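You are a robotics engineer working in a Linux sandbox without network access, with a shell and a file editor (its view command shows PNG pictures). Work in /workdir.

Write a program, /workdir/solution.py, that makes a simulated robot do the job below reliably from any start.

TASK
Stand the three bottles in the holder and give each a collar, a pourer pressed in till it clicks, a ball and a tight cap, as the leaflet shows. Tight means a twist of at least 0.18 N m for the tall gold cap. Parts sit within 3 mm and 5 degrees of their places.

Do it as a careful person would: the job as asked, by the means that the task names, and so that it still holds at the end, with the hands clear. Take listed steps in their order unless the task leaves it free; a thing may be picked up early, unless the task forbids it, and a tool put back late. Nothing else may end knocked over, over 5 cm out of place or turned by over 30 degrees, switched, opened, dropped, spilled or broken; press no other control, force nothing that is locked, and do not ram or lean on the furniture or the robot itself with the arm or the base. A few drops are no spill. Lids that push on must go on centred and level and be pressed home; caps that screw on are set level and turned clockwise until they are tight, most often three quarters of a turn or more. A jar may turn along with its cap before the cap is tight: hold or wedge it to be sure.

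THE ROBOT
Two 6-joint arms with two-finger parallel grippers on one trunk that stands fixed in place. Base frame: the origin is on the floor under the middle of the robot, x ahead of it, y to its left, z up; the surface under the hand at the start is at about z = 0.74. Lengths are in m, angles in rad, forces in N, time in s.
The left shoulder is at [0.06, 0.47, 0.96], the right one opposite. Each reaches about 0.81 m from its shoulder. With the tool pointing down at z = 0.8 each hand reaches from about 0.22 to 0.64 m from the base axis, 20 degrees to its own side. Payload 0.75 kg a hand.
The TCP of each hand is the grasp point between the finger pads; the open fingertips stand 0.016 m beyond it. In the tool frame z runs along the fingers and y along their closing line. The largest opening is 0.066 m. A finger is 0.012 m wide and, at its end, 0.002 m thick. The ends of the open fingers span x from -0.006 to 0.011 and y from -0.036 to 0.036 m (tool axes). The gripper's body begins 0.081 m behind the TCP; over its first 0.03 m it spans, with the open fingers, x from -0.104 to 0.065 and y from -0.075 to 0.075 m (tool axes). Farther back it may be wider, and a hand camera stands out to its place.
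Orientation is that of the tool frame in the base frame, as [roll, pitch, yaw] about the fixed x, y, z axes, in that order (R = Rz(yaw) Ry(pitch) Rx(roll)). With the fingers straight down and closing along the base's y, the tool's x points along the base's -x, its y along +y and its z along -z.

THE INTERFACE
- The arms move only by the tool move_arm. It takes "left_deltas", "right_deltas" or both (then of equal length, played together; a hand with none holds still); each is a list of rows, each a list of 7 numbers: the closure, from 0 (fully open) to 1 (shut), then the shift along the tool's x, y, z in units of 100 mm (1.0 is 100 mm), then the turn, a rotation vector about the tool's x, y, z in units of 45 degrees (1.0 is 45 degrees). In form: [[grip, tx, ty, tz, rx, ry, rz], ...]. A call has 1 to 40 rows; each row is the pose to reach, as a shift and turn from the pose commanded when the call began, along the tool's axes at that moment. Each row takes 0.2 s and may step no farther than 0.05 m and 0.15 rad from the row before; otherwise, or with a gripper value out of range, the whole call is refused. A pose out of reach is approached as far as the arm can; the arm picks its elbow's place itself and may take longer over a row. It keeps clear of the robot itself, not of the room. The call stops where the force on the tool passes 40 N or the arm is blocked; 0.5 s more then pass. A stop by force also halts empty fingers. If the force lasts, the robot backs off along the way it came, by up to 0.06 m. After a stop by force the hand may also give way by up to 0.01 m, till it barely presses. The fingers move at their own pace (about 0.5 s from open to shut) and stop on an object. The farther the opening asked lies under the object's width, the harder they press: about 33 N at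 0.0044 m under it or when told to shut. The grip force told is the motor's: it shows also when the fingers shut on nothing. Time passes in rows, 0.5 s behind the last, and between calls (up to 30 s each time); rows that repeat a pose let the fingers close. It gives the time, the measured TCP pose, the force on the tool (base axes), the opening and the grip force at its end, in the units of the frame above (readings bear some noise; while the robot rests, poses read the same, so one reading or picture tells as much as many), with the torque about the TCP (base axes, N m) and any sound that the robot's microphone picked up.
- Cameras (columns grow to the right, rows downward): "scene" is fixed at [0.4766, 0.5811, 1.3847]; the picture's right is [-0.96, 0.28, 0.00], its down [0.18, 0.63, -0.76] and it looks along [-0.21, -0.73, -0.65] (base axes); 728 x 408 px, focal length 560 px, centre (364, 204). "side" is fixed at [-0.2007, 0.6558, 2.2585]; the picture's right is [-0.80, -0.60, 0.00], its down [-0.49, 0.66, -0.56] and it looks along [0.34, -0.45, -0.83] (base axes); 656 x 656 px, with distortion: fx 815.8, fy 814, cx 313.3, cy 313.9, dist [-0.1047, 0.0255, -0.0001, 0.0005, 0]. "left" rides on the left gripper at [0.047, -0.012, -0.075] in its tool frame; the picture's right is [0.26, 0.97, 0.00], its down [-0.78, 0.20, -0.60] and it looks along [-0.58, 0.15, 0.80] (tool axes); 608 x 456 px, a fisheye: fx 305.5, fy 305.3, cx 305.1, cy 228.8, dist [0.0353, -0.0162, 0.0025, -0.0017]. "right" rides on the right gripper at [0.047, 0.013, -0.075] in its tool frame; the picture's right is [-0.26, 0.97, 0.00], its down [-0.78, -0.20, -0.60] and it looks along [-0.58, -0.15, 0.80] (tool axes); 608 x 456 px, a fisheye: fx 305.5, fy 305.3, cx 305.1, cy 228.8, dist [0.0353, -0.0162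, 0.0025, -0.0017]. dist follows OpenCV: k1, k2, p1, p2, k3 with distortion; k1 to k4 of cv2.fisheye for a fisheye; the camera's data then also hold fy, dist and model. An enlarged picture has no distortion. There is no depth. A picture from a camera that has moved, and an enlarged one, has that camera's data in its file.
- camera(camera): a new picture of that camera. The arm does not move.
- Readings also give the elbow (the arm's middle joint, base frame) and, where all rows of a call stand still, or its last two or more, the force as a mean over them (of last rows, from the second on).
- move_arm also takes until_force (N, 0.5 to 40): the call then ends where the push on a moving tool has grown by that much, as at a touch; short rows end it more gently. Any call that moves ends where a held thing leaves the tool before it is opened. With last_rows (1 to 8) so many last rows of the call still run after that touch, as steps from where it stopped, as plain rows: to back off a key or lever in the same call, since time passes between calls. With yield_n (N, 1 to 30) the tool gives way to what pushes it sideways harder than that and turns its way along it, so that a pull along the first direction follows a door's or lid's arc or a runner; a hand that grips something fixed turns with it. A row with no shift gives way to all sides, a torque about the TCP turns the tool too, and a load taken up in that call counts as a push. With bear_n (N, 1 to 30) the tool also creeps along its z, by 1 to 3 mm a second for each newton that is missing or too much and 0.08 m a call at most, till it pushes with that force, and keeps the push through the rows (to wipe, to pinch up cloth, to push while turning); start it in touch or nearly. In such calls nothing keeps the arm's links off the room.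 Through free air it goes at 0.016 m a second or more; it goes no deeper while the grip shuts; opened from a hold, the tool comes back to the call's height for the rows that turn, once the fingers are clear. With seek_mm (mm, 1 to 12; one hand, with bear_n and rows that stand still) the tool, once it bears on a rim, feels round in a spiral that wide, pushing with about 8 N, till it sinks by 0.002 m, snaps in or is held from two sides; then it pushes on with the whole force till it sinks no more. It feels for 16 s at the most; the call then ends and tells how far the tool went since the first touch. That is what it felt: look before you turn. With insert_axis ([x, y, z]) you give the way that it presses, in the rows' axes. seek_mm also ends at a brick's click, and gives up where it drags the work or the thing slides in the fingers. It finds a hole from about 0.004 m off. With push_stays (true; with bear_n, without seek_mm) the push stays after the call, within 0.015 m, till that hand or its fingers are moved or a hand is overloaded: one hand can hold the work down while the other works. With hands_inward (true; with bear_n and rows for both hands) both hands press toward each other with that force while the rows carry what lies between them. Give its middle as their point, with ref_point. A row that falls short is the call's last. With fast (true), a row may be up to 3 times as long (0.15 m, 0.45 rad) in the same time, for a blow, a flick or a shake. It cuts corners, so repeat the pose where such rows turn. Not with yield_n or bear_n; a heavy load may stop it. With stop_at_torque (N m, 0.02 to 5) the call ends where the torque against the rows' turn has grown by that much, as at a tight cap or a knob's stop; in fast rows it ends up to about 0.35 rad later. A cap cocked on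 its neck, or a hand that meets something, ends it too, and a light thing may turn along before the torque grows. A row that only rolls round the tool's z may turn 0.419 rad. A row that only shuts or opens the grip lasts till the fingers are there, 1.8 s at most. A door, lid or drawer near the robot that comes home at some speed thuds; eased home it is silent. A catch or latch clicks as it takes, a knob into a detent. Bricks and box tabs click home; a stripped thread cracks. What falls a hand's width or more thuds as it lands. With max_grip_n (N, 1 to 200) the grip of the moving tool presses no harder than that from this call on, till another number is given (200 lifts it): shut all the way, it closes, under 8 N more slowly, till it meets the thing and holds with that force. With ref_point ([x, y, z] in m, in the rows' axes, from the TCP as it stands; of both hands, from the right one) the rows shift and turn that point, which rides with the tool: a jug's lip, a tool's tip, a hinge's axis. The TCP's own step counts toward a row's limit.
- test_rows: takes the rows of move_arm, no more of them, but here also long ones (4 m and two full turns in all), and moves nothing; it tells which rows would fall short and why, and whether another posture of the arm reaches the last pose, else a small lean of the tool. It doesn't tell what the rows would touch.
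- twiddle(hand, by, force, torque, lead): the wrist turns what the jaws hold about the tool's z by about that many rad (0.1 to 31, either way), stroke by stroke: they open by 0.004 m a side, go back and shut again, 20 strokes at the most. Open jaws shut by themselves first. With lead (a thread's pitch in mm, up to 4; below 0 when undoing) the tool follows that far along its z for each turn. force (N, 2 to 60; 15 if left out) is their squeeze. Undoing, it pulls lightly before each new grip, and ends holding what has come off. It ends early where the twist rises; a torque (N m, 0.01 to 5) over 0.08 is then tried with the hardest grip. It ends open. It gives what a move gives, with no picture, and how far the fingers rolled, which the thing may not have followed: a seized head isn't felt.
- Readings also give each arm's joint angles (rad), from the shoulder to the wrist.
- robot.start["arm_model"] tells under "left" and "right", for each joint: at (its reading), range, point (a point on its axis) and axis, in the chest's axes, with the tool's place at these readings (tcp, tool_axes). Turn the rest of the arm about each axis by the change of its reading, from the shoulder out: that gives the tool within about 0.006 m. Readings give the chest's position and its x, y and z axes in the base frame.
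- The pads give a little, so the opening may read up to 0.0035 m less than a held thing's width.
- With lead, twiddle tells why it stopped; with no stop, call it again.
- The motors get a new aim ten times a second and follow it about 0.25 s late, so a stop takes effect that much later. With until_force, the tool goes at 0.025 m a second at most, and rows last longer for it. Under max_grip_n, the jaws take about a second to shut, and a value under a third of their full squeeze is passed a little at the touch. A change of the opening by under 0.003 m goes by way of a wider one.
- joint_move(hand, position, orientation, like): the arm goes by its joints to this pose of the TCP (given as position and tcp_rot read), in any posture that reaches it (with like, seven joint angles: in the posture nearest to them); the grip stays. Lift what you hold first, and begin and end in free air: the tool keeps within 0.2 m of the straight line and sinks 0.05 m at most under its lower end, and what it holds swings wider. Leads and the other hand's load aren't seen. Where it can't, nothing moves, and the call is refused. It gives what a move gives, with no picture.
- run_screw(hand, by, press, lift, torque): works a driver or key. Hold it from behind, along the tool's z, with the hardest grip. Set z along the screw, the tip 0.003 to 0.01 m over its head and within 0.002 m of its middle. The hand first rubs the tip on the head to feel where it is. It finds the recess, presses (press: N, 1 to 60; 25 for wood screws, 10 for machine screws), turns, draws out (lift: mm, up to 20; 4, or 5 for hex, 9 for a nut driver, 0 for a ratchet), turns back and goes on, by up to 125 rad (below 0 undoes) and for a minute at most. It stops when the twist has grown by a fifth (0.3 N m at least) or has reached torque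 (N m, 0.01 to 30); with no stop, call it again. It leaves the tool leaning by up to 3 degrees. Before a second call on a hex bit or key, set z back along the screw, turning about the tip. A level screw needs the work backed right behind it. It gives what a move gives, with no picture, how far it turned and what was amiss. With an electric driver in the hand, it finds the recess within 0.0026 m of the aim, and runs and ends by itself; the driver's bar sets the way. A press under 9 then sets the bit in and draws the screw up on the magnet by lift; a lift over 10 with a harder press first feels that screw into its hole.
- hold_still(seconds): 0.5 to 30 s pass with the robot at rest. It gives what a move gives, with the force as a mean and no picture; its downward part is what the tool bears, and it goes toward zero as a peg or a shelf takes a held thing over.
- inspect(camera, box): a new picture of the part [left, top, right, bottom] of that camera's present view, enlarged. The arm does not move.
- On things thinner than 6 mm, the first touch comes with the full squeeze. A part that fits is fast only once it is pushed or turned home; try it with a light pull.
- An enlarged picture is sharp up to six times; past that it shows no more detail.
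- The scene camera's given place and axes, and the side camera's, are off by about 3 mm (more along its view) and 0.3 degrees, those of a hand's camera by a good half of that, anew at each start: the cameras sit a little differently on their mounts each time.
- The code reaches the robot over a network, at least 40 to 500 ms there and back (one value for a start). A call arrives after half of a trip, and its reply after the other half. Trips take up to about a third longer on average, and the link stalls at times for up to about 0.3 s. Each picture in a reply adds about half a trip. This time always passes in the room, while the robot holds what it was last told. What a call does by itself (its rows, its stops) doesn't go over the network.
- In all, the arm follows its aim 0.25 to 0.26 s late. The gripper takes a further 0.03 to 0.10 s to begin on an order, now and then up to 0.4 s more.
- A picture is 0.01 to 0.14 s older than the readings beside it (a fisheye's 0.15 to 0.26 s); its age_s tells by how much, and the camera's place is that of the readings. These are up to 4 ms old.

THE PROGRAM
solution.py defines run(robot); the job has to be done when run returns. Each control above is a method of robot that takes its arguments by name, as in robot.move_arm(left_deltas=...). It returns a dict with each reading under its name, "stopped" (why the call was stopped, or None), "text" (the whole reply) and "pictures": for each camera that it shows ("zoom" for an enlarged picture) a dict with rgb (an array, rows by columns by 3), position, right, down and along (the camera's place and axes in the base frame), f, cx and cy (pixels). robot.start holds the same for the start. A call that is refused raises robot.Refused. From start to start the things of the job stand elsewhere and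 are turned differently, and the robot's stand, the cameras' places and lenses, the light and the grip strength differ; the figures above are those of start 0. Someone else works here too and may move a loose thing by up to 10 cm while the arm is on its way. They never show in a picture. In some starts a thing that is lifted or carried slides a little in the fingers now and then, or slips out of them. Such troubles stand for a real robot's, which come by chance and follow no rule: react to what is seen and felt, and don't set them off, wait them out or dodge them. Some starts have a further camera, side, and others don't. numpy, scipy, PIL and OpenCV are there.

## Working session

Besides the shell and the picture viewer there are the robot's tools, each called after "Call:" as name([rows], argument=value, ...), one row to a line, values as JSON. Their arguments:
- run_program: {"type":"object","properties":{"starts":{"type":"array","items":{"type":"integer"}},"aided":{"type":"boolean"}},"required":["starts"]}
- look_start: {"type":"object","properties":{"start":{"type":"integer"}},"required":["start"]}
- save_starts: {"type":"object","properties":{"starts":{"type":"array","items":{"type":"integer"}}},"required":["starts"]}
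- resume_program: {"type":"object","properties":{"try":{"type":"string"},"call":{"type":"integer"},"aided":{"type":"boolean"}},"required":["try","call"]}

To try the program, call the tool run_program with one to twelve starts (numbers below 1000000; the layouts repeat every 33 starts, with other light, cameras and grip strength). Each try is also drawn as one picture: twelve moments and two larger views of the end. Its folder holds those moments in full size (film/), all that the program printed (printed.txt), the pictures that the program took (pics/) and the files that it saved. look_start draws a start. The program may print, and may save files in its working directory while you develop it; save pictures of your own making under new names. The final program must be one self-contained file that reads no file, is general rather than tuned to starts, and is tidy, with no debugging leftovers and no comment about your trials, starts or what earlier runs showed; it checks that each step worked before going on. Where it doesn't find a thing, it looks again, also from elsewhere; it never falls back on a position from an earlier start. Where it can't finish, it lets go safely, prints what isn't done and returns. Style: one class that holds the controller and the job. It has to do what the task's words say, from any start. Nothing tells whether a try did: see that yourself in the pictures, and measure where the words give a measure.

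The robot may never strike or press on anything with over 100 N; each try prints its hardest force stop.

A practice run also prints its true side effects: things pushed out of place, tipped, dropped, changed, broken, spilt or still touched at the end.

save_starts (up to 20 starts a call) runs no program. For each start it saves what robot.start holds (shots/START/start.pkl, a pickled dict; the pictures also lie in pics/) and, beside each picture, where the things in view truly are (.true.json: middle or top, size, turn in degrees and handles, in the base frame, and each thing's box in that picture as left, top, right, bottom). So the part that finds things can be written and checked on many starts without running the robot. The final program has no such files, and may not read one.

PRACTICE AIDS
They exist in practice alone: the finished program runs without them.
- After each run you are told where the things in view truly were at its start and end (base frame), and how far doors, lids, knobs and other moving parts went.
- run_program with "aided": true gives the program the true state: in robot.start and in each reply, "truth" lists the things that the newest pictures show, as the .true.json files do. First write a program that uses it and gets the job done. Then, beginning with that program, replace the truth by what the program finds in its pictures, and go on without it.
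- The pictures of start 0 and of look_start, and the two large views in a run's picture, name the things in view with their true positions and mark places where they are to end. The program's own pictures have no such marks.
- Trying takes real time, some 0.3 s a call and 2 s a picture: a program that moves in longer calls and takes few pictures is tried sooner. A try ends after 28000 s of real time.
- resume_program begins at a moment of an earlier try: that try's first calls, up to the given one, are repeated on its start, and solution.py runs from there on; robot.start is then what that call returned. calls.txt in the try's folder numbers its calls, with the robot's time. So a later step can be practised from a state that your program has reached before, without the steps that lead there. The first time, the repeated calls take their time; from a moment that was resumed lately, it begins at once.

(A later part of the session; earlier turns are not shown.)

```bash
cd /workdir; cat src/d_move.py
```

```text
    def carve(self, view):
        """Maps how tall the things on the table can be at most: nothing stands between a camera and the mat."""
        clear = cv2.morphologyEx(view.colours['mat'].astype(np.uint8), cv2.MORPH_OPEN, np.ones((7, 7)))
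        for part in self.obstacles():
            cover(view, shell(part), clear, 1, 4)
        clear &= view.free
        for height in np.r_[0.0, 0.012:0.28:0.015]:
            self.relief[(lookup(clear, project(view, MAP + height * UP)) > 0) & (self.relief > height)] = height

    def chart(self, view, part):
        """Marks the low things that a close view shows round a part, such as the edge of the holder's plate."""
        near, part.charted = apart(MAP, part.foot) < 0.04, True
        solid = cover(view, shell(part), view.free & ~view.colours['mat'], 0, 4)
        solid = cv2.dilate(cv2.erode(solid, np.ones((5, 5))), np.ones((13, 13)))
        self.relief[near] = np.maximum(self.relief[near], 0.008 * lookup(solid, project(view, MAP[near] + PLATE * UP)))

    def note(self, view):
        """Enters the things that a view shows and the list lacks, fallen ones too, or has standing elsewhere."""
        taken, found = np.zeros_like(view.free), detect(view, RIMS)
        for part in self.obstacles(*self.known('ring')):
            cover(view, shell(part), taken, 1, 3)
        for kind in set(self.missing()) & set(LYING_TILT):
            for point in candidates(view, kind, fallen=True):
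                if not lookup(taken, project(view, point + RADIUS[kind] * UP)):
                    standing, *postures = rested(kind, point, AZIMUTHS[::1 if kind == 'bottle' else 3])
                    seen = self.spot(view, standing, 0.7 * RADIUS[kind], postures)
                    if seen and seen.score * seen.share > 0.4 and seen.colour > COLOUR_SHARE[kind] and seen.on_mat > 0.2:
                        found.append(seen)
        for seen in sorted(found, key=lambda seen: -seen.score - 0.1 * seen.rest[2] - 0.2 * seen.on_mat):
            part = thing(seen.kind, self.foot_of(sighting(view, seen)), seen.rest)
            same = [one for one in self.things if one.kind == part.kind and apart(one.foot, part.foot) < 0.015]
            # The more often a part has been missed at a place, the better it must fit to be believed there again.
            if lookup(taken, project(view, middle_of(seen))) or any(
                    one.state != 'lost' or seen.score < 0.1 * len(same) for one in same):
                continue
            moved = [one for one in self.known(part.kind) if apart(one.foot, part.foot) < 0.13
                     and not any(apart(one.foot, other.foot) < 0.015 for other in found)]
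            if part.kind in ('ring', *self.missing()):
                part.tried = same[-1].tried if same else []
                self.things.append(part)
                cover(view, shell(part), taken, int(part.kind != 'ring'))
                self.trace('new', part.kind, part.foot, part.axis, seen.score)
            elif moved and seen.score > 0.45 and not self.spot(view, moved[0]):
                self.trace('moved', part.kind, moved[0].foot, part.foot, seen.score)
                vars(moved[0]).update(vars(part))

    # Moving

    def joints(self, hand):
        tool = Rotation.from_euler('xyz', self.reply[hand + '_tcp_rot']).as_matrix()
        return inverse(hand, np.array(self.reply[hand + '_position']), tool)

    def pose(self, hand):
        return self.true_pose(hand, self.joints(hand))

    def place_of(self, hand, point):
        """Where a point given in the tool's frame is now."""
        tcp, tool = self.pose(hand)
        return tcp + tool @ point

    def joints_for(self, hand, tcp, tool):
        """The joint readings at which the tool truly has these poses."""
        errors = self.arms[hand].errors
        true = inverse(hand, tcp - errors[15:], tool)
        return true - misreading(errors, true - errors[:6])

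    def jump(self, hand, tcp, tool):
        """Goes through free air by the joints, which also makes the commanded pose known again."""
        arm, joints = self.arms[hand], np.clip(self.joints_for(hand, tcp, tool), JOINT_LOW, JOINT_HIGH)
        arm.command, arm.stopped = joints + self.band(hand, joints, 0).mean(0), False
        tcp, tool, _ = forward(hand, arm.command)
        self.reply = self.robot.joint_move(hand=hand, position=tcp.tolist(), like=np.insert(arm.command, 2, 0).tolist(),
                                           orientation=Rotation.from_matrix(tool).as_euler('xyz').tolist())

    def send(self, hand, commands, **options):
        """Plays joint commands as rows of move_arm."""
        arm, steps, last = self.arms[hand], [], self.arms[hand].command
        for command in np.clip(commands, JOINT_LOW, JOINT_HIGH):
            tcps, tools, _ = forward(hand, np.array([last, command]))
            count = int(max(length(tcps[1] - tcps[0]) / 0.046, length(rotvec(tools[0].T @ tools[1])) / 0.143,
                            abs(np.log((command[2] - CRANK) / (last[2] - CRANK))) / 0.12)) + 1
            steps += list(np.linspace(last, command, count + 1)[1:])
            last = command
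        for first in range(0, len(steps), 40):
            tcps, tools, _ = forward(hand, np.array([arm.command] + steps[first:first + 40]))
            rows = np.c_[np.full(len(tcps), 1 - arm.width / OPENING), (tcps - tcps[0]) @ tools[0] * 10,
                         rotvec(tools[0].T @ tools) * 4 / np.pi]
            self.reply = self.robot.move_arm(**{hand + '_deltas': rows[1:].tolist()}, **options)
            arm.command = steps[first:first + 40][-1]
            self.heard += str(self.reply.get('heard', ''))
            if self.reply['stopped'] or 'out of reach' in self.reply['text']:
                arm.command, arm.stopped = self.joints(hand), True
                raise Setback('the %s arm was stopped: %s' % (hand, self.reply['stopped'] or 'out of reach'))

    def band(self, hand, joints, push):
        """The leads at which each joint begins to fall and to rise, while the hand presses down with a force."""
        arm = self.arms[hand]
        weight = BOTTLE_WEIGHT if arm.load and arm.load.kind == 'bottle' else 0
        return leads(joints) + arm.drag + (push - weight) * give(hand, joints)

    def follow(self, hand, poses, hold=1, push=None):
        """Moves through true poses, leading each joint by what its friction takes; push is given where it touches."""
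        arm, joints, commands = self.arms[hand], self.joints(hand), []
        start = joints
        lead = np.clip(arm.command - joints, *(self.band(hand, joints, push or 0) + [[-0.006], [0.006]]))
        for tcp, tool in poses:
            goal = self.joints_for(hand, self.within_reach(hand, tcp, tool), tool)
            rising, moving = (goal > joints).astype(int), abs(goal - joints) > 0.0015
            lead = np.where(moving, self.band(hand, goal, push or 0)[rising, range(6)], lead)
            commands.append(goal + lead)
            joints = np.where(moving, goal, joints)
        self.send(hand, commands + commands[-1:] * hold)
        self.trace('follow', hand, goal, rising, moving)
        if push is None:
            gain = 0.5 if abs(goal - start).max() < 0.04 else 0.15
            arm.drag[rising, range(6)] += gain * moving * np.clip(goal - self.joints(hand), -0.01, 0.01)
            arm.drag = arm.drag.clip(-0.012, 0.012)

    def set_grip(self, hand, width, force=200):
        self.arms[hand].width = width
        self.send(hand, [self.arms[hand].command] * 2, max_grip_n=force)

    def settle(self, hand, point, target, tool, tolerance, leeway=0.002):
        """Brings a point of the tool's frame to a target; the wrist alone takes out the last millimetres sideways."""
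        for patience in np.linspace(1, 1.8, 7):
            miss = target - self.place_of(hand, point)
            level = abs(miss[2]) < leeway * patience
            self.trace('settle', hand, miss)
            if level and length(miss[:2]) < tolerance * patience:
                return
            now = self.pose(hand)[1]
            lever = now @ (point + WRIST * UP)
            leaned = swing(unit(lever), unit(lever + miss * [1, 1, 0])) @ now
            if level and length(rotvec(leaned @ tool.T)) < 0.025:
                self.follow(hand, [(self.place_of(hand, -WRIST * UP) + WRIST * leaned[:, 2], leaned)], 0)
                continue
            self.follow(hand, [(target - share * miss - tool @ point, tool) for share in (0.3, 0)], 0)
            left = target[2] - self.place_of(hand, point)[2]
            if left < min(0.9 * miss[2], -leeway) and self.reply[hand + '_contact_force'][2] > 12:
                break
        if length(target - self.place_of(hand, point)) > 0.005:
            raise Setback('something is in the way of the %s hand' % hand)

    def lower(self, hand, point, level):
        """Lowers a point of the tool's frame gently until it is at a level or rests; returns the height left."""
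        tcp, tool = self.pose(hand)
        top = now = self.place_of(hand, point)[2]
        stalls = 0
        while now > level + 0.002 and stalls < 2:
            drop = min(0.009 if top - now < 0.012 else 0.014, now - level + 0.001)
            self.follow(hand, [(tcp - (top - now + drop * share) * UP, tool) for share in (0.35, 0.7, 1)], 0, push=0)
            before, now = now, self.place_of(hand, point)[2]
            self.trace('lower', hand, self.pose(hand)[0] - tcp, now - level)
            stalls = stalls + 1 if before - now < 0.3 * drop else 0
        return now - level

    def press(self, hand, force):
        """Bears straight down with a force; with none, the arm relaxes where it is."""
        joints = self.joints(hand)
        falling, rising = self.band(hand, joints, force)
        lead = (falling + rising + np.tanh(give(hand, joints) * STIFFNESS * force) * (rising - falling)) / 2
        self.send(hand, np.linspace(self.arms[hand].command, joints + lead, 4 if force else 2)[1:])

    def rise(self, hand, height, hold=0):
        tcp, tool = self.pose(hand)
        self.follow(hand, [(tcp + share * height * UP, tool) for share in (0.15, 0.4, 0.7, 1)], hold, push=0)

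    # Planning

    def within_reach(self, hand, tcp, tool):
        """Draws TCP positions towards the shoulder as far as the length of the arm requires."""
        wrist = tcp - WRIST * tool[..., 2] - SHOULDER[hand] - self.arms[hand].errors[15:]
        longest = (UPPER_ARM + FOREARM) * np.cos((JOINT_LOW[2] - CRANK + self.arms[hand].errors[2] + 0.02) / 2)
        room = np.sqrt(np.maximum(longest ** 2 - wrist[..., 2] ** 2, 0.01)) / length(wrist[..., :2])
        return tcp + np.minimum(room - 1, 0)[..., None] * wrist * [1, 1, 0]

    def hazards(self, hand, tcps, tools, width, obstacles, load=None):
        """For each pose: the joints' distance from their limits, the gap to known things, the dip into unknown ones."""
        joints = self.joints_for(hand, tcps, tools)
        slack = np.minimum(joints - JOINT_LOW, JOINT_HIGH - joints).min(1)
        local = np.concatenate([gripper_points(width)] + ([shell(load)] if load else []))
        forearm = np.linspace(tcps - WRIST * tools[..., 2], forward(hand, joints)[2], 9, axis=1) - 0.045 * UP
        points = np.concatenate([tcps[:, None] + local @ tools.swapaxes(1, 2), forearm], 1)
        x, y, z = np.moveaxis(points, -1, 0).astype(np.float32)
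        gaps = np.minimum(z - TABLE + 0.02 * (length(points - tcps[:, None]) < 0.05),
                          np.maximum(x - STAND_FRONT, z - STAND_TOP)).min(1)
        for part in obstacles:
            top = float(shell(part)[:, 2].max())
            for share in (0.5,) if abs(part.axis[2]) > 0.9 else (0.1, 0.5, 0.9):
                centre = (part.foot + share * HEIGHT[part.kind] * part.axis).astype(np.float32)
                beside = np.sqrt((x - centre[0]) ** 2 + (y - centre[1]) ** 2) - RADIUS[part.kind]
                if part.kind == 'ring':
                    beside = np.where(apart(tcps, part.foot)[:, None] < RADIUS['bottle'], -0.006 - beside, beside)
                gaps = np.minimum(gaps, np.maximum(beside, z - top).min(1))
        heights = lookup(self.relief, (points[..., :2] - MAP[0, 0, :2]) / MAP_CELL + 0.5)
        return slack, gaps, (((heights > 0) & (z < TABLE + heights)) * np.where(z < TABLE + 0.008, 8, 1)).sum(1)

    def path(self, hand, tcp, tool, height, detour):
        """Poses up to a height, across by way of a point beside the straight line, and down to the goal."""
        start, facing = self.pose(hand)
        change = self.joints_for(hand, tcp, tool) - self.joints(hand)
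        rough, first = SIDE[hand] * (change[0] - change[5]), azimuth_of(facing)
        turn = rough + wrapped(azimuth_of(tool) - first - rough)
        lean = rotvec(facing.T @ spin(2, -turn) @ tool)
        corners = np.array([[*start, 0], [*start[:2], height, 0], [*((start + tcp)[:2] / 2 + detour), height, 0.5],
                            [*tcp[:2], height, 1], [*tcp, 1]])
        samples = []
        for a, b in zip(corners, corners[1:]):
            rows = max(length((b - a)[:2]) / 0.044, abs(b[2] - a[2]) / 0.03, (b - a)[3] * length([turn, *lean]) / 0.14)
            samples += list(np.linspace(a, b, 2 * int(rows + 0.9) + 1)[1:])
        samples = np.array(samples or [corners[-1]] * 2)
        tools = spin(2, turn * samples[:, 3]) @ facing @ rotation(np.outer(samples[:, 3], lean))
        return self.within_reach(hand, samples[:, :3], tools), tools

    def route(self, hand, tcp, tool):
        """The shortest of many paths to a pose that keeps clear of everything."""
        arm, start = self.arms[hand], self.pose(hand)[0]
        width = max(arm.width, self.reply[hand + '_gripper_width'])
        floor = max(start[2], tcp[2] + 0.012)
        ways = [(2 * lift + length((tcp - start)[:2] / 2 + detour) + length((tcp - start)[:2] / 2 - detour)
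                 + 0.1 * length(detour), floor + lift, detour)
                for lift in (0, 0.03, 0.06, 0.1, 0.14, 0.19) if lift == 0 or floor + lift < TABLE + 0.37
                for detour in np.array(list(product((-0.2, -0.12, -0.06, 0, 0.06, 0.12, 0.2), repeat=2)))]
        best, lowest = None, np.inf
        for cost, height, detour in sorted(ways, key=lambda way: way[0]):
            if cost >= lowest:
                break
            tcps, tools = self.path(hand, tcp, tool, height, detour)
            slack, gaps, dips = self.hazards(hand, tcps, tools, width, self.obstacles(), arm.load)
            wanted = np.minimum(gaps[0] + 0.2 * length((tcps - tcps[0])[:, :2]),
                                gaps[-1] + 0.2 * length((tcps - tcps[-1])[:, :2])).clip(None, 0.022)
            cost += (150 * (wanted - 0.002 - gaps).clip(0).max() + 50 * (-slack).clip(0).max()
                     + 0.05 * np.clip(dips.max() - max(dips[0], dips[-1]), 0, 8))
            if cost < lowest:
                best, lowest = list(zip(tcps, tools))[1::2], cost
                self.trace('route', cost, height, detour, gaps, slack, dips)
        return best

    def travel(self, hand, tcp, tool, hold=2):
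        """Goes to a pose, with the other arm out of the way."""
        if self.hand not in (None, hand):
            self.park()
        self.hand = hand
        self.follow(hand, self.route(hand, tcp, tool), hold)

    def park(self):
        self.travel(self.hand, PARKING[self.hand], attitude(0, 0), 0)
        self.hand = None

    def grip_point(self, part, place):
        """Where a part is pinched while it is at a place: on its axis, but a ball a little away from a ring's wall."""
        aside = np.zeros(3)
        for ring in self.known('ring') if part.kind == 'ball' else ():
            beside = apart(place.foot, ring.foot) - RADIUS['ring'] + 0.0035
            aside[:2] += unit((place.foot - ring.foot)[:2]) * np.sign(beside) * max(0.0195 - abs(beside), 0) / 2
        return place.foot + part.hold * place.axis + unit(aside) * min(length(aside), 0.003)

    def grasp_costs(self, part, place, levels, obstacles):
        """How awkward it is to hold a part at some heights over a place, for each hand (rows) and grip (columns)."""
        costs = np.tile(GRIP_COSTS, (2, 1))
        costs[:, (abs(GRIPS[..., 1] @ place.axis) > 0.09) & (part.kind != 'ball')] = np.inf
        for tool in place.tried:
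            costs += 2 * np.exp(-8 * length(rotvec(GRIPS @ tool.T)) ** 2)
        for (hand, row), level in product(zip(SIDE, costs), levels):
            tools = GRIPS[row < np.inf]
            tcps = self.grip_point(part, place) + level * UP - tools @ PINCH
            slack, gaps, dips = self.hazards(hand, tcps, tools, min(part.width + 0.012, OPENING), obstacles)
            row[row < np.inf] += (np.where((slack < 0.02) | (gaps < -0.005), np.inf, 0) + 0.6 * np.sqrt(dips)
                                  + 2 * (1 - slack / 0.25).clip(0) ** 2
                                  + 6 * (1 - gaps / 0.016).clip(0) ** 2 + 3000 * (0.0015 - gaps).clip(0)
                                  + 0.15 * abs(self.joints_for(hand, tcps, tools)[:, 5] - self.joints(hand)[5]))
        return costs

    def pick_costs(self, part, more=()):
        return self.grasp_costs(part, part, (0, headroom(part)), [*self.obstacles(part), *more])

    def place_costs(self, part, goal):
        levels = (RELEASE[part.kind], ENTRY[part.kind] + 0.008) if goal.kind == 'ring' else (0, 0.03)
        return self.grasp_costs(part, goal, levels, self.obstacles(part, goal, *goal.stack))

    def vantage(self, hand, tcp, tool, target):
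        """A place near a pose from which the camera sees the top of a target past the fingers and their load."""
        view, load = self.lens(hand), self.arms[hand].load
        cover(view, shell(load), view.free, 0, 6)
        steps = (-0.08, -0.06, -0.04, -0.02, 0, 0.02, 0.04, 0.06, 0.08)
        shifts = np.array(list(product(steps, steps, (0.008, 0.03)))) @ spin(2, azimuth_of(tool)).T
        tools = np.tile(tool, (len(shifts), 1, 1))
        tcps = self.within_reach(hand, tcp + shifts, tools)
        rim = shell(target)
        rim = rim[rim[:, 2] > rim[:, 2].max() - 0.015]
        seen = lookup(view.free, project(view, (rim - tcps[:, None]) @ tool)).mean(1)
        slack, gaps, dips = self.hazards(hand, tcps, tools, GRIP_WIDTH[load.kind], self.obstacles(), load)
        return tcps[np.argmin(length(tcps - tcp) - 0.25 * seen + (slack < 0) + 30 * (0.015 - gaps).clip(0) + 0.01 * dips)]
```

```bash
cd /workdir; cat src/e_work.py src/z_run.py
```

```text
    def full_holder(self):
        return [thing('bottle', ring.foot) for ring in self.known('ring')]

    def free_spot(self, part, costs, ring):
        """A clear spot on the mat that suits the grips with these costs, and from which the part can reach a ring.

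        A fallen part is stood up there by a quarter turn; if no grip allows that, it is laid down so that one will.
        """
        room = cv2.distanceTransform((self.relief == 0).astype(np.uint8), cv2.DIST_L2, 3) * MAP_CELL
        for other, end in product(self.obstacles(part), (0, 0.5, 1)):
            room = np.minimum(room, apart(MAP, other.foot + end * HEIGHT[other.kind] * other.axis) - RADIUS[other.kind])
        standing, headings, options = thing(part.kind, part.foot), AZIMUTHS[::6] if part.axis[2] < 0.9 else [], []
        onward = matching(self.place_costs(standing, ring), standing, ring)
        for point in product(np.linspace(0.26, 0.554, 8), np.linspace(-0.43, 0.242, 17), [TABLE]):
            standing, *lying = rested(part.kind, np.array(point), headings, np.pi / 2)[:len(headings) + 1]
            for spot in (standing, *lying):
                spare = lookup(room, (shell(spot)[:, :2] - MAP[0, 0, :2]) / MAP_CELL).min()
                if spare < 0.012:
                    break
                there = self.place_costs(part, spot) + 40 * max(0.05 - spare, 0)
                if spot is standing:
                    upright = there = there + (self.pick_costs(spot, self.full_holder()) + onward).min()
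                else:
                    there += (there + matching(upright, spot, standing)).min() + 5
                options.append((costs + matching(there, part, spot), spot))
        return min(options, key=lambda option: option[0].min(), default=(costs + np.inf, None))

    def next_move(self, kind):
        """Chooses a part and its goal; returns them with the costs of each hand and grip.

        Fallen parts come first, and so do those that the bottles would shut in; both go to a free spot.
        """
        rings = [ring for ring in self.known('ring') if len(ring.stack) == ORDER.index(kind)]
        for part in self.known(*ORDER):
            ring = min(rings, key=lambda ring: apart(ring.foot, part.foot))
            if part.axis[2] < 0.9 or (kind == 'bottle' != part.kind and apart(ring.foot, part.foot) < 0.12 and
                                      self.pick_costs(part, self.full_holder()).min() > self.pick_costs(part).min() + 5):
                return (part, *self.free_spot(part, self.pick_costs(part), ring))
        parts = self.known(kind)
        picks = np.array([self.pick_costs(part) + [[0.5 * (hand != self.hand)] for hand in SIDE] for part in parts])
        costs = picks[:, None] + [matching(self.place_costs(parts[0], ring), parts[0], ring) for ring in rings]
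        direct, relayed = costs.min((2, 3)), picks.min((1, 2))[:, None] + 9
        least = np.minimum(direct, relayed).clip(None, 99)
        pairs = min((list(zip(some, others)) for some in permutations(range(len(parts)))
                     for others in permutations(range(len(rings)))), key=lambda pairs: sum(least[p] for p in pairs))
        i, j = min(pairs, key=lambda pair: least[pair])
        self.trace('plan', kind, least.round(1).tolist(), i, j)
        if direct[i, j] <= relayed[i, 0]:
            return parts[i], costs[i, j], rings[j]
        return (parts[i], *self.free_spot(parts[i], picks[i], rings[j]))

    def plan_delivery(self, hand, load):
        """The tool axes for setting a load down; one that keeps missing its goal goes to the mat, for a new grip."""
        side, load.tries = list(SIDE).index(hand), load.tries + 1
        held = np.full((2, len(GRIPS)), np.inf)
        held[side, load.grip] = 0
        costs = self.place_costs(load.part, load.goal)
        if load.tries % 4 == 0 or np.isinf((held + matching(costs, load.part, load.goal)).min()):
            ring = min(self.known('ring'), key=lambda ring: apart(ring.foot, load.goal.foot))
            load.goal = self.free_spot(load.part, held, ring)[1] or load.goal
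            costs = self.place_costs(load.part, load.goal)
        tool = GRIPS[np.argmax(costs[side] == matching(costs, load.part, load.goal)[side, load.grip])]
        if load.kind == 'ball':
            load.foot, load.axis = load.foot + RADIUS['ball'] * (load.axis - tool[2]), tool[2]
        return swing(tool @ load.axis, load.goal.axis) @ tool

    def stroke_range(self, ring):
        """The hand and lean that can turn a ring's cap farthest in one stroke, with the first and last azimuth."""
        options, steps = [], np.linspace(2.9, -2.9, 59)
        for hand, lean in product(SIDE, LEANS[:5]):
            azimuths = heading(ring.foot - SHOULDER[hand]) + steps
            tools = attitude(azimuths, lean)
            tcps = ring.foot + (RELEASE['cap'] + GRIP_HEIGHT['cap']) * UP - tools @ PINCH
            slack, gaps, dips = self.hazards(hand, tcps, tools, 0.05, self.obstacles(ring, *ring.stack))
            blocked = steps[(slack < 0.03) | (gaps < 0.004) | (dips > 3)]
            reach = min([2.9, *(blocked[blocked >= 0] - 0.1)]), max([-2.9, *(blocked[blocked <= 0] + 0.1)])
            options.append((reach[0] - reach[1] - 3 * lean, hand, lean, *(azimuths[29] + np.array(reach))))
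        self.trace('strokes', max(options))
        return max(options)[1:]

    # Finding

    def survey(self):
        views = []
        for hand, poses in LOOKOUTS.items():
            for *tcp, azimuth, lean in poses:
                self.travel(hand, np.array(tcp), attitude(azimuth, lean))
                views.append(self.look(hand))
        groups = sorted(self.interpret(views), key=lambda group: -sum(sight.score for sight in group.sights))
        for group in groups:
            self.trace('group', group.kind, group.foot, len(group.sights), group.sights[0].score)
            crowded = any(apart(part.foot, group.foot) < 0.8 * (RADIUS[part.kind] + RADIUS[group.kind])
                          for part in self.known(*ORDER))
            if group.kind == 'ring' or len(self.known(group.kind)) < 3 and not crowded:
                self.things.append(thing(group.kind, group.foot))
        self.relief[:] = 0.28
        for view in views:
            self.carve(self.located(view))

    def holder_found(self):
        """Whether three of the rings stand in a row; any others are then struck off."""
        for first, middle, last in permutations(self.known('ring'), 3):
            if (apart(first.foot + last.foot, 2 * middle.foot) < 0.016
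                    and abs(apart(first.foot, last.foot) - 2 * RING_PITCH) < 0.012):
                self.things = [one for one in self.things if one.kind != 'ring'] + [first, middle, last]
                return True
        return False

    def overlook(self, point, turn):
        """Looks down on a point of the table with the nearer hand, turned aside by an angle."""
        hand = min(SIDE, key=lambda hand: apart(point, SHOULDER[hand]) - 0.1 * (hand == self.hand))
        tools = attitude(heading(point - SHOULDER[hand]) + turn, np.linspace(-0.35, 0.35, 5))
        tcp = np.clip(point + 0.05 * tools[2, :, 0], [0.28, -0.7, TABLE + 0.24], [0.52, 0.5, TABLE + 0.24])
        tcps = self.within_reach(hand, tcp, tools)
        choice = np.argmax(self.hazards(hand, tcps, tools, OPENING, [])[0].clip(None, 0.01))
        self.arms[hand].width = OPENING
        self.travel(hand, tcps[choice], tools[choice])
        view = self.look(hand)
        self.note(view)
        self.carve(view)

    def search(self, found, near, count=36):
        """Looks over the table, outward from a point and from changing sides, until found tells so."""
        points = [np.array([x, y, TABLE]) for x in (0.28, 0.45, 0.62) for y in np.linspace(-0.62, 0.4, 7)]
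        points = [near] * 3 + sorted(points, key=lambda point: apart(point, near))
        for number, point in enumerate((2 * points)[:count]):
            if not found():
                self.overlook(point, (0, 1.5, -1.5)[(number + number // len(points)) % 3])
        return found()

    # Working

    def hover(self, hand, part, tool, clearance):
        """Opens the fingers just above a part and finds it anew from there."""
        self.arms[hand].width = min(part.width + clearance, OPENING)
        part.tried.append(tool)
        self.travel(hand, self.grip_point(part, part) + headroom(part) * UP - tool @ PINCH, tool)
        view, points = self.look(hand), shell(part)
        postures = rested(part.kind, np.r_[points.mean(0)[:2], points[:, 2].min()], heading(part.axis) + AZIMUTHS[::18])
        seen = self.spot(view, part, 0.012, [other for other in postures if other.axis @ part.axis < 0.99])
        if not seen and part.state == 'loose':
            part.state, self.last_seen = 'lost', part.foot
        self.note(view)
        if not seen:
            raise Setback('a %s is not where it was' % part.kind)
        if part.kind == 'ball' and seen.on_mat < 0.4:
            seen.level = TABLE + PLATE
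        found = thing(part.kind, self.foot_of(sighting(view, seen), 0.001), seen.rest)
        if part.state == 'loose' and (apart(found.foot, part.foot) > 0.01 or found.axis @ part.axis < 0.99):
            vars(part).update(vars(found))
            raise Setback('a %s has moved' % part.kind)
        part.foot, part.axis = found.foot, found.axis
        self.chart(view, part)
        for ring in self.known('ring'):
            beside = not ring.stack and apart(ring.foot, part.foot) < 0.06 and self.spot(view, ring, 0.006)
            if beside:
                ring.foot = np.r_[(part.foot + beside.foot - seen.foot)[:2], ring.foot[2]]

    def close_in(self, hand, part, tool):
        """Brings the open fingers down round a part, measures it between them and centres them on it."""
        point = self.grip_point(part, part)
        rise = self.place_of(hand, PINCH)[2] - point[2]
        self.settle(hand, PINCH, point + rise * UP, tool, 0.002, 0.004)
        self.follow(hand, [(point + left * UP - tool @ PINCH, tool) for left in (rise - 0.008, rise / 2, 0.007, 0.004)])
        view = self.look(hand)
        seen = self.spot(view, part, 0.004)
        if not seen or apart(seen.foot, part.foot) > 0.006:
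            raise Setback('a %s is not between the fingers' % part.kind)
        part.foot = self.foot_of(sighting(view, seen), 0.002)
        leeway = 0.0012 if HEIGHT[part.kind] < 0.03 else 0.002
        self.settle(hand, PINCH, self.grip_point(part, part), tool, 0.0012, leeway)

    def sweep(self, ball, ring, other):
        """Rolls a ball out of the waist between two rings, where no grip fits, with the shut fingertips."""
        waist = heading(other.foot - ring.foot)
        angles = waist + np.sign(wrapped(heading(ball.foot - ring.foot) - waist)) * np.linspace(-0.5, 0.6, 23)
        points, options = spin(2, angles) @ [RING_PITCH / 2, 0, 0.013], []
        for hand, turn, lean in product(SIDE, (-1, 1), (0, 0.15, -0.15)):
            tools = attitude(angles + turn * np.pi / 2, lean)
            slack, gaps, _ = self.hazards(hand, ring.foot + points - tools @ PINCH, tools, 0,
                                          self.obstacles(ball, ring, other))
            options.append((min(slack.min(), 10 * gaps.min(), 0.15) - 0.1 * abs(lean), hand, tools))
        _, hand, tools = max(options, key=lambda option: option[0])
        self.arms[hand].width = OPENING
        self.travel(hand, ring.foot + points[0] + 0.04 * UP - tools[0] @ PINCH, tools[0])
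        view = self.look(hand)
        seen = self.spot(view, ring)
        points += self.foot_of(sighting(view, seen), 0.002) if seen else ring.foot
        self.set_grip(hand, 0.0005)
        for number in (0, 5):
            self.settle(hand, PINCH, points[number], tools[number], 0.001, 0.001)
        self.follow(hand, list(zip(points - tools @ PINCH, tools))[6:])
        self.trace('settle', hand, points[-1] - self.place_of(hand, PINCH))
        ball.state, self.last_seen = 'lost', points[-1]
        raise Setback('a ball had to be rolled out from between the rings')

    def holds(self, hand, part):
        return abs(self.reply[hand + '_gripper_width'] - part.width + 0.001) < 0.0045

    def let_go(self, hand, part):
        self.press(hand, 0)
        self.set_grip(hand, min(part.width + 0.014, OPENING))
        self.arms[hand].load = None

    def pick(self, part, costs, goal):
        """Takes up a part for a goal with the cheapest grip, unless the first close view calls for a new plan."""
        if np.isinf(costs.min()):
            part.state, self.last_seen = 'lost', part.foot
            raise Setback('no grip is found for a %s' % part.kind)
        side, grip = np.unravel_index(costs.argmin(), costs.shape)
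        hand, tool, charted = list(SIDE)[side], GRIPS[grip], part.charted
        self.trace('PICK', hand, part.kind, part.foot, part.axis, 'lean', round(LEANS[grip // 36], 2), 'az', grip % 36 * 10, 'cost', costs.min().round(1), goal.kind, goal.foot, goal.axis)
        self.hover(hand, part, tool, 0.012)
        tcp = self.grip_point(part, part) - tool @ PINCH
        _, gaps, dips = self.hazards(hand, tcp[None], tool[None], self.arms[hand].width, self.obstacles(part))
        if not charted and (dips[0] >= 8 or gaps[0] < 0):
            part.tried.pop()
            return
        self.close_in(hand, part, tool)
        self.set_grip(hand, 0, GRIP_FORCE[part.kind])
        if not self.holds(hand, part):
            raise Setback('the fingers missed a %s' % part.kind)
        axis = part.axis @ tool
        self.arms[hand].load = Record(kind=part.kind, foot=PINCH - part.hold * axis, axis=axis, part=part, grip=grip,
                                      goal=goal, tries=0)
        part.state = 'held'
        self.rise(hand, 0.03)

    def deliver(self, hand):
        """Brings the part in a hand over its goal, lines it up by sight and sets it down."""
        load = self.arms[hand].load
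        tool = self.plan_delivery(hand, load)
        kind, part, goal = load.kind, load.part, load.goal
        goal.tried.append(tool)
        self.trace('DELIVER', hand, kind, goal.kind, goal.foot, 'az', round(np.degrees(azimuth_of(tool))))
        entry, release, base = (ENTRY[kind], RELEASE[kind], goal.foot) if goal.kind == 'ring' else (0.002, 0, goal.foot)
        above = base + (entry + 0.012) * UP - tool @ load.foot
        if goal.kind == 'ring':
            target = [goal, *goal.stack][(0, 1, 1, 3, 3)[ORDER.index(kind)]]
            self.travel(hand, self.vantage(hand, above, tool, target), tool)
            view = self.look(hand)
            seen = self.spot(view, target)
            if not seen or not load.seen:
                raise Setback('a %s is not seen together with its %s' % (kind, target.kind))
            base = base + self.foot_of(sighting(view, seen), 0.001 if goal.stack else 0.004) - target.foot
        else:
            self.travel(hand, above + 0.02 * UP, tool)
            self.look(hand)
        tool, start = swing(tool @ load.axis, goal.axis) @ tool, base + (entry + 0.005) * UP
        self.travel(hand, start + 0.001 * UP - tool @ load.foot, tool, 0)
        self.settle(hand, load.foot, start, tool, 0.0006 if goal.stack else 0.001)
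        self.trace('true', base)
        left = self.lower(hand, load.foot, base[2] + release)
        if kind == 'pourer' and goal.stack and left < 0.009:
            left = 0 if self.click(hand) else np.inf
        if left > 0.005:
            raise Setback('a %s did not go in' % kind)
        self.let_go(hand, part)
        part.foot, part.axis, goal.tried = goal.foot + release * UP, goal.axis, []
        rise = headroom(part) + (0.018 if kind == 'collar' else 0.003)
        vars(part).update(vars(thing(kind, part.foot, part.axis)))
        if goal.kind == 'ring':
            part.state = 'fitted'
            goal.stack.append(part)
        self.rise(hand, rise, 1)
        self.trace('true', base)
        if kind == 'ball' and goal.stack:
            self.check_ball(hand, goal)

    def click(self, hand):
        """Presses on a pourer, harder each time, until it is heard to snap in."""
        self.set_grip(hand, 0)
        for force in (6, 12, 18, 24):
            self.press(hand, force)
            if 'snap' in self.heard or 'click' in self.heard:
                return True
        return False

    def check_ball(self, hand, ring):
        ball = ring.stack[-1]
        ball.foot = ring.foot + SEAT['ball'] * UP
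        seen = self.spot(self.look(hand), ball, 0.004)
        if not seen or seen.colour < COLOUR_SHARE['ball'] or apart(seen.foot, ball.foot) > 0.007:
            ring.stack.pop().state, self.last_seen = 'lost', ring.foot
            raise Setback('a ball is not in its pourer')

    def turn_cap(self, hand, cap, lean, azimuths, tilts, push):
        """Carries the fingers round a cap while its bottle is tilted to the side; with a push they follow the thread."""
        count = int(max(abs(azimuths[1] - azimuths[0]) / 0.13, abs(tilts[1] - tilts[0]) / 0.025)) + 2
        azimuths, tilts = np.linspace(*azimuths, count), np.linspace(*tilts, count)
        tips = rotation(np.outer(tilts, unit((cap.foot - SHOULDER[hand]) * [1, 1, 0])))
        base, tools = np.r_[cap.foot[:2], TABLE + PLATE], tips @ attitude(azimuths, lean)
        points = base + tips @ (middle_of(cap) - base) + np.outer(0.5 * RADIUS['bottle'] * tilts, UP)
        self.follow(hand, list(zip(points - tools @ PINCH, tools))[1:], 0, push)
        joints = self.joints(hand)
        twist = (STIFFNESS[5] * SIDE[hand] * (self.arms[hand].command - joints)[5]
                 - np.array(self.reply[hand + '_wrist_torque']) @ forward(hand, joints)[1][:, 2]) / 2
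        self.trace('turn', hand, cap, azimuths[-1], tilts[-1], twist, push)
        return twist

    def regrip(self, hand, cap, lean, azimuths):
        """Takes a new hold of a cap, farther back, and bears on it."""
        if not self.arms[hand].width:
            self.let_go(hand, cap)
        self.turn_cap(hand, cap, lean, azimuths, (0, 0), None)
        self.settle(hand, PINCH, middle_of(cap), attitude(azimuths[1], lean), 0.002)
        self.set_grip(hand, 0)
        if not self.holds(hand, cap):
            raise Setback('the fingers missed a cap')
        self.press(hand, 5)

    def wedge(self, hand, cap, lean, azimuth):
        """Tilts a bottle until it jams in its ring, turns the cap on and rights the bottle; returns the twist felt."""
        tilt, twists = 0, [0]
        try:
            while len(twists) < 20 and max(twists) < 1.4 * FIRM_TWIST and max(twists[:-6], default=0) < FIRM_TWIST:
                further = np.clip(tilt + 0.012 * (max(twists) < FIRM_TWIST), 0.14, 0.2)
                twists.append(self.turn_cap(hand, cap, lean, (azimuth, azimuth - 0.07), (tilt, further), 5))
                azimuth, tilt = azimuth - 0.07, further
        finally:
            self.turn_cap(hand, cap, lean, (azimuth, azimuth), (tilt, 0), 3)
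        return max(twists)

    def tighten(self, ring):
        """Runs a cap down its thread, then wedges the bottle in its ring and turns on until the twist is firm."""
        cap = ring.stack[-1]
        hand, lean, first, last = self.stroke_range(ring)
        middle = azimuth = (first + last) / 2
        self.hover(hand, cap, attitude(middle, lean), 0.018)
        self.close_in(hand, cap, attitude(middle, lean))
        seat = ring.foot[2] + SEAT['cap']
        left = THREAD_LENGTH if len(cap.tried) == 1 else np.clip((cap.foot[2] - seat) / THREAD_LEAD + 3, 0, THREAD_LENGTH)
        while left > 0:
            stroke = min(left, first - last)
            self.regrip(hand, cap, lean, (azimuth, last + stroke))
            cap.foot = np.r_[cap.foot[:2], max(cap.foot[2] - stroke * THREAD_LEAD, seat)]
            self.turn_cap(hand, cap, lean, (last + stroke, last), (0, 0), 7)
            azimuth, left = last, left - stroke
        start = min(first, middle + 0.6)
        self.regrip(hand, cap, lean, (azimuth, start))
        twist = self.wedge(hand, cap, lean, start)
        self.let_go(hand, cap)
        self.rise(hand, 0.042, 2)
        seen = self.spot(self.look(hand), cap)
        self.trace('true', ring.foot)
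        if twist < FIRM_TWIST or not seen or apart(seen.foot, ring.foot) > 0.008 or seen.foot[2] > seat + 0.0045:
            raise Setback('a cap is not tight and straight yet')
        cap.state = 'tight'

    def undone(self):
        """What the job still lacks."""
        rings = self.known('ring')
        if not self.holder_found():
            return ['the holder is not found']
        return (['bottle place %d has no %s' % (number, kind) for number, ring in enumerate(rings, 1)
                 for kind in ORDER[len(ring.stack):]]
                + ['a cap is not tight' for part in self.things if part.kind == 'cap' and part.state == 'fitted'])

    def advance(self):
        """Takes the job's next step; tells whether there was one that could be taken."""
        if not self.sightings:
            self.survey()
            if not self.search(self.holder_found, np.array([0.4, 0, TABLE])):
                return False
            self.last_seen = self.known('ring')[1].foot
        rings, self.heard = self.known('ring'), ''
        slack = [ring for ring in rings if len(ring.stack) == len(ORDER) and ring.stack[-1].state != 'tight']
        caught = [(ball, ring, other) for ball in self.known('ball') for ring, other in permutations(rings, 2)
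                  if apart(ball.foot, (ring.foot + other.foot) / 2) < 0.024 and not ring.stack + other.stack
                  and apart(ball.foot, ring.foot) < apart(ball.foot, other.foot)]
        if self.arms[self.hand].load:
            self.deliver(self.hand)
        elif self.last_seen is not None:
            self.search(lambda: not self.missing(), self.last_seen, 24)
            self.last_seen = None
        elif caught:
            self.sweep(*caught[0])
        elif slack:
            self.tighten(slack[0])
        else:
            kind = ORDER[min(len(ring.stack) for ring in rings)]
            if not self.search(lambda: self.known(kind), rings[1].foot):
                return False
            self.pick(*self.next_move(kind))
        return True

    def recover(self):
        """After a setback: gives up a part that is gone, lifts the hand clear and makes its command known again."""
        hand, arm = self.hand, self.arms[self.hand]
        tcp, tool = self.pose(hand)
        if arm.load and self.reply[hand + '_gripper_width'] < 0.005:
            arm.load.part.state, self.last_seen, arm.load = 'lost', (tcp + arm.load.part.foot) / 2, None
        if not arm.load and not arm.width:
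            self.press(hand, 0)
            self.set_grip(hand, min(self.reply[hand + '_gripper_width'] + 0.014, OPENING))
        arm.drag *= 0.5
        self.rise(hand, min(0.04, TABLE + 0.28 - tcp[2]))
        if arm.stopped:
            self.jump(hand, *self.pose(hand))

    def withdraw(self):
        """Sets down what is still in the hand and parks the arm."""
        load = self.arms[self.hand].load
        if load:
            load.tries = 3
            self.deliver(self.hand)
        self.park()

    def run(self):
        for hand in SIDE:
            self.jump(hand, PARKING[hand], attitude(0, 0))
        setbacks, shaken, working = 0, False, True
        while (working or self.hand) and setbacks < 44:
            try:
                if shaken:
                    self.recover()
                shaken = False
                working = working and setbacks < 40 and self.advance() and bool(self.undone())
                if not working:
                    self.withdraw()
            except (Setback, self.robot.Refused) as setback:
                print('Trying again: %s.' % setback)
                self.trace('SETBACK', setback)
                setbacks, shaken = setbacks + 1, True
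        print('Not done: %s.' % '; '.join(self.undone()) if self.undone() else 'All three bottles are finished.')


def run(robot):
    Job(robot).run()
```

```bash
cd /workdir; cat dev/tail.py dev/ed.py dev/tools.py dev/exp5.py dev/exp6.py dev/mk.sh; cat tmp/tr.sh tmp/sh.sh; ls runs | tail -30
```

```text
# ---- development only ----
import pickle as _pk, time as _tm
np.set_printoptions(precision=3,suppress=True,linewidth=200)
class Logged:
    def __init__(s,robot):
        s._r=robot; s.start=robot.start; s.Refused=robot.Refused; s._f=open('log.pkl','wb'); s.n=0; s.truth=robot.start.get('truth'); s._t=open('trace.txt','w'); s.t=0; s.t0=_tm.time()
        s._dump('start',{},robot.start)
    def _dump(s,name,kw,r):
        r=dict(r); r['pictures']={c:{a:(b if a!='rgb' else cv2.imencode('.png',b,[cv2.IMWRITE_PNG_COMPRESSION,1])[1]) for a,b in p.items()} for c,p in r.get('pictures',{}).items()}
        _pk.dump((s.n,name,kw,r),s._f); s._f.flush()
    def say(s,*a): print(s.n,'%.0f/%.0f'%(s.t,_tm.time()-s.t0),*a,file=s._t,flush=True)
    def __getattr__(s,name):
        def call(**kw):
            r=getattr(s._r,name)(**kw); s.n+=1; s._dump(name,kw,r); s.t=r.get('time',s.t)
            if name=='camera': s.truth=r.get('truth')
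            extra=[l for l in r['text'].split('\n') if l.strip() and not l.startswith(('left_','right_','time','chest','left joints','right joints','stops so far'))]
            if extra and name not in('camera','inspect','test_rows'): s.say('TEXT',name,' | '.join(extra)[:400])
            return r
        return call
NAMES={'small red bottle':'bottle','neck collar':'collar','pourer':'pourer','valve ball':'ball','tall gold cap':'cap'}
def mm(v): return np.round(np.asarray(v)*1e3,1)
class Dev(Job):
    shots=True; probe=True
    def advance(s):
        s.save('state%d'%s.robot.n); return Job.advance(s)
    def say(s,*a): s.robot.say(*a)
    def trace(s,what,*a):
        if what in('held','spot'):
            v,f=a[:2]
            if what=='held': s.say('held',f.kind,'mid',mm(middle_of(f)),'axis',f.axis,'score %.2f share %.2f'%(f.score,f.share))
            else: s.say('spot',f.kind,a[2].foot,'d',mm(f.foot-a[2].foot),'score %.2f share %.2f col %.2f'%(f.score,f.share,f.colour),*([f.rest,np.array([x[0] for x in a[3]]).reshape(-1,2).max(1).round(2)[:4]] if len(a[3])>2 else []))
            if s.shots:
                if not hasattr(v,'im'): v.im=v.image.astype(np.uint8)
                for u,w in zip(f.pixels,f.weights):
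                    if 0<=u[0]<608 and 0<=u[1]<456: v.im[int(u[1]),int(u[0])]=(0,255,255) if w>0.3 else (255,0,255)
                cv2.imwrite('v%03d.jpg'%s.robot.n,v.im[...,::-1],[cv2.IMWRITE_JPEG_QUALITY,92])
        elif what=='follow':
            h,goal,rising,moving=a; s.say('  follow',h[0],'miss',np.round((goal-s.joints(h))*1e3),''.join('-+'[r] if m else '.' for r,m in zip(rising,moving)),'F',s.reply[h+'_contact_force'],'w',s.reply[h+'_gripper_width'])
        elif what=='settle': s.say(' settle',mm(a[1]))
        elif what=='lower': s.say(' lower',mm(a[1]),'left',mm(a[2]))
        elif what=='route': s.last_route='cost %.2f h %.3f via %s gap %.0f slack %.2f dips %d'%(a[0],a[1],a[2],a[3].min()*1e3,a[4].min(),a[5].max())
        elif what=='true':
            if s.robot.start.get('truth') and s.probe: s.true(a[0])
        elif what=='turn':
            h,cap,az,tilt,tw,push=a; x=''
            if s.robot.start.get('truth') and push and s.probe:
                s.robot.camera(camera=h); T={t['name'][-3:]:t for t in s.robot.truth if t['name'][-3:] in('cap','tle') and apart(np.array(t['centre']),cap.foot)<.04}
                if len(T)==2: x='bottle %s tilt %s cap %s rel %s'%(T['tle']['yaw'],T['tle']['tilt'],T['cap']['centre'],(T['tle']['yaw']-T['cap']['yaw'])%360)
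            s.say('turn az %.2f tilt %.3f twist %.2f lag %.3f push %s Fz %s'%(az,tilt,tw,s.arms[h].command[5]-s.joints(h)[5],push,s.reply[h+'_contact_force'][2]),mm(s.place_of(h,PINCH)-middle_of(cap)),s.reply[h+'_gripper_width'],x)
        else: s.say(what,*a)
    def route(s,*a):
        t=_tm.time(); r=Job.route(s,*a); s.say(' route',a[0],a[1],s.last_route,len(r),'rows %.1fs'%(_tm.time()-t)); return r
    def true(s,xy,cam='scene'):
        if cam: s.robot.camera(camera=cam)
        s.say('TRUE',[(NAMES.get(t['name']),t.get('centre'),t['yaw'],t['tilt'],t['foot_top_z']) for t in s.robot.truth or [] if length(np.array(t.get('centre',t.get('top'))[:2])-xy[:2])<.04])
    def save(s,name):
        _pk.dump({k:v for k,v in vars(s).items() if k not in('robot','reply','sightings')}|{'sightings':[1]*len(s.sightings),'relief':s.relief.astype(np.float16)},open('%s.pkl'%name,'wb'))
    @classmethod
    def resume(cls,robot,name,first=None):
        s=cls.__new__(cls); vars(s).update(_pk.load(open('/workdir/runs/%s.pkl'%name,'rb'))); s.robot=Logged(robot); P=_pk.load(open('/workdir/runs/%s/log.pkl'%(first or name.split('/')[0]),'rb'))[3]['pictures']
        s.robot.start=dict(robot.start,truth=robot.start.get('truth') or ('truth' in robot.start),pictures={c:dict(p,rgb=cv2.imdecode(p['rgb'],1)) for c,p in P.items()}); s.relief=s.relief.astype(float); s.reply=s.robot.hold_still(seconds=.5); return s
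def run(robot):
    Dev(Logged(robot)).run()
def sub(f,*pairs):
    f='/workdir/'+f; s=open(f).read()
    for a,b in zip(pairs[::2],pairs[1::2]):
        assert s.count(a)==1,(s.count(a),a)
        s=s.replace(a,b)
    open(f,'w').write(s)
def fun(f,name,new):
    """replace a def (top level or method) by new text"""
    import re
    f='/workdir/'+f; s=open(f).read(); m=re.search(r'^( *)def %s\('%name,s,re.M); ind=len(m.group(1))
    e=re.search(r'\n+(?= {0,%d}\S)'%ind,s[m.end():]); end=m.end()+e.start() if e else len(s.rstrip('\n'))
    if not new.strip(): s=s[:m.start()].rstrip('\n')+s[end:]
    else: s=s[:m.start()]+new.strip('\n')+s[end:]
    open(f,'w').write(s)
import sys,glob,pickle,types,time,os
sys.path[:0]=['/workdir/dev','/workdir/tmp']
import numpy as np, cv2
from PIL import Image
from base0 import load,pic_of
from mont import mont
from truth import things
np.set_printoptions(precision=3,suppress=True,linewidth=200)
SRC=''.join(open(f).read() for f in sorted(glob.glob('/workdir/src/*.py')))
open('/workdir/tmp/sol_src.py','w').write(SRC)
import sol_src as S
from sol_src import *
NAMES={'small red bottle':'bottle','neck collar':'collar','pourer':'pourer','valve ball':'ball','tall gold cap':'cap'}
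class Fake:
    class Refused(Exception): pass
    def __init__(s,L):
        s.start=dict(L[0][3]); s.start['pictures']={c:pic_of(s.start,c) for c in s.start['pictures']}
def dots(im,parts,label=True):
    for f in parts:
        for u,w in zip(f.pixels,f.weights):
            if 0<=u[0]<im.shape[1] and 0<=u[1]<im.shape[0]: im[int(u[1]),int(u[0])]=(0,255,255) if w>0.3 else (255,0,255)
        if label: cv2.putText(im,'%s %.2f'%(f.kind[:2],f.score),tuple(int(a) for a in f.pixels.min(0)),0,.35,(255,255,0))
    return im
def save(ims,cols,name='m1'): Image.fromarray(mont(ims,cols)).save('/workdir/tmp/%s.png'%name)
def survey_views(job,L):
    V=[]
    for k,(n,name,kw,r) in enumerate(L):
        if name=='camera':
            v=job.view_of(kw['camera'],pic_of(r)); q=np.delete(L[k-2][3][v.hand+'_joint angles'],2); V.append(v)
            if q[4]<0: v.joints=q
    return V

class Drop(Dev):
    probe=False
    def deliver(s,h):
        arm=s.arms[h]; load=arm.load
        if load.goal.kind=='ring':
            s.todo[load.kind]=s.todo.get(load.kind,-1)-1
            if s.todo[load.kind]==-1:
                s.rise(h,s.rng.uniform(.02,.13)); tcp,tool=forward(h,arm.command)[:2]; d=unit((load.goal.foot-tcp)*[1,1,0]); v=s.rng.uniform(0.002,.02)
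                if load.kind=='bottle': v=.03; d=spin(2,s.rng.uniform(-1,1))@d
                elif apart(load.goal.foot,tcp)<.17: v=.002
                rows=[[1 if k<2 else 0,*((d*v*k)@tool*10),0,0,0] for k in (1,2,3)]
                s.reply=s.robot.move_arm(**{h+'_deltas':np.array(rows,float).tolist()},max_grip_n=200)
                s.jump(h,*s.pose(h)); arm.width=OPENING; s.rise(h,.04); s.set_grip(h,0); s.robot.hold_still(seconds=1.5); s.robot.camera(camera='scene')
                print('drop',load.kind,[(np.round(t['centre'][:2],2).tolist(),t['tilt']) for t in s.robot.truth if NAMES.get(t['name']) and t['tilt']>20 and 'ball' not in t['name']])
                raise Setback('dropped')
        Dev.deliver(s,h)
    def tighten(s,ring): ring.stack[-1].state='tight'
def run(robot):
    s=Drop(Logged(robot)); s.rng=np.random.default_rng(int(robot.start['left_position'][0]*1e4)); s.todo={k:s.rng.integers(3) for k in ORDER}; s.run()

class X(Dev):
    def recover(s):
        Dev.recover(s); s.robot.camera(camera=s.hand); print([t['centre'] for t in s.robot.truth if 'valve' in t['name']])
    def pick(s,part,*a):
        if part.kind=='bottle': raise SystemExit
        Dev.pick(s,part,*a)
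def run(robot):
    try: (X.resume(robot,'029_start45/state19') if robot.start['time'] else X(Logged(robot))).run()
    except SystemExit: pass
cd /workdir; cat src/*.py dev/tail.py "$@" > solution.py; python -c "import ast;ast.parse(open('solution.py').read())"
grep -E "PICK|DELIVER|SETBACK|TEXT| new | moved " runs/$1/trace.txt | sed -e 's/np.float64//g' -e 's/the readings are from after the stop//' -e 's/the commanded pose is now the measured one//' | cut -c1-${2:-150}
awk -v a=$2 -v b=$3 '$1>=a && $1<=b' runs/$1/trace.txt | grep -vE "stops so far: [0-9]+, the hardest at [0-9]+ N$" | sed -e 's/np.float64//g' -e 's/the readings are from after the stop//' -e 's/the commanded pose is now the measured one//' -e 's/  */ /g' | cut -c1-${4:-170}
024_start13
024_start5
024_start6
024_start7
024_start8
024_start9
025_start14
025_start15
025_start16
025_start17
025_start20
025_start21
025_start45
025_start46
026_start0
026_start2
026_start7
026_start9
027_start0
027_start2
027_start7
027_start9
028_start0
029_start14
029_start15
029_start2
029_start45
029_start7
029_start9
030_start45
```

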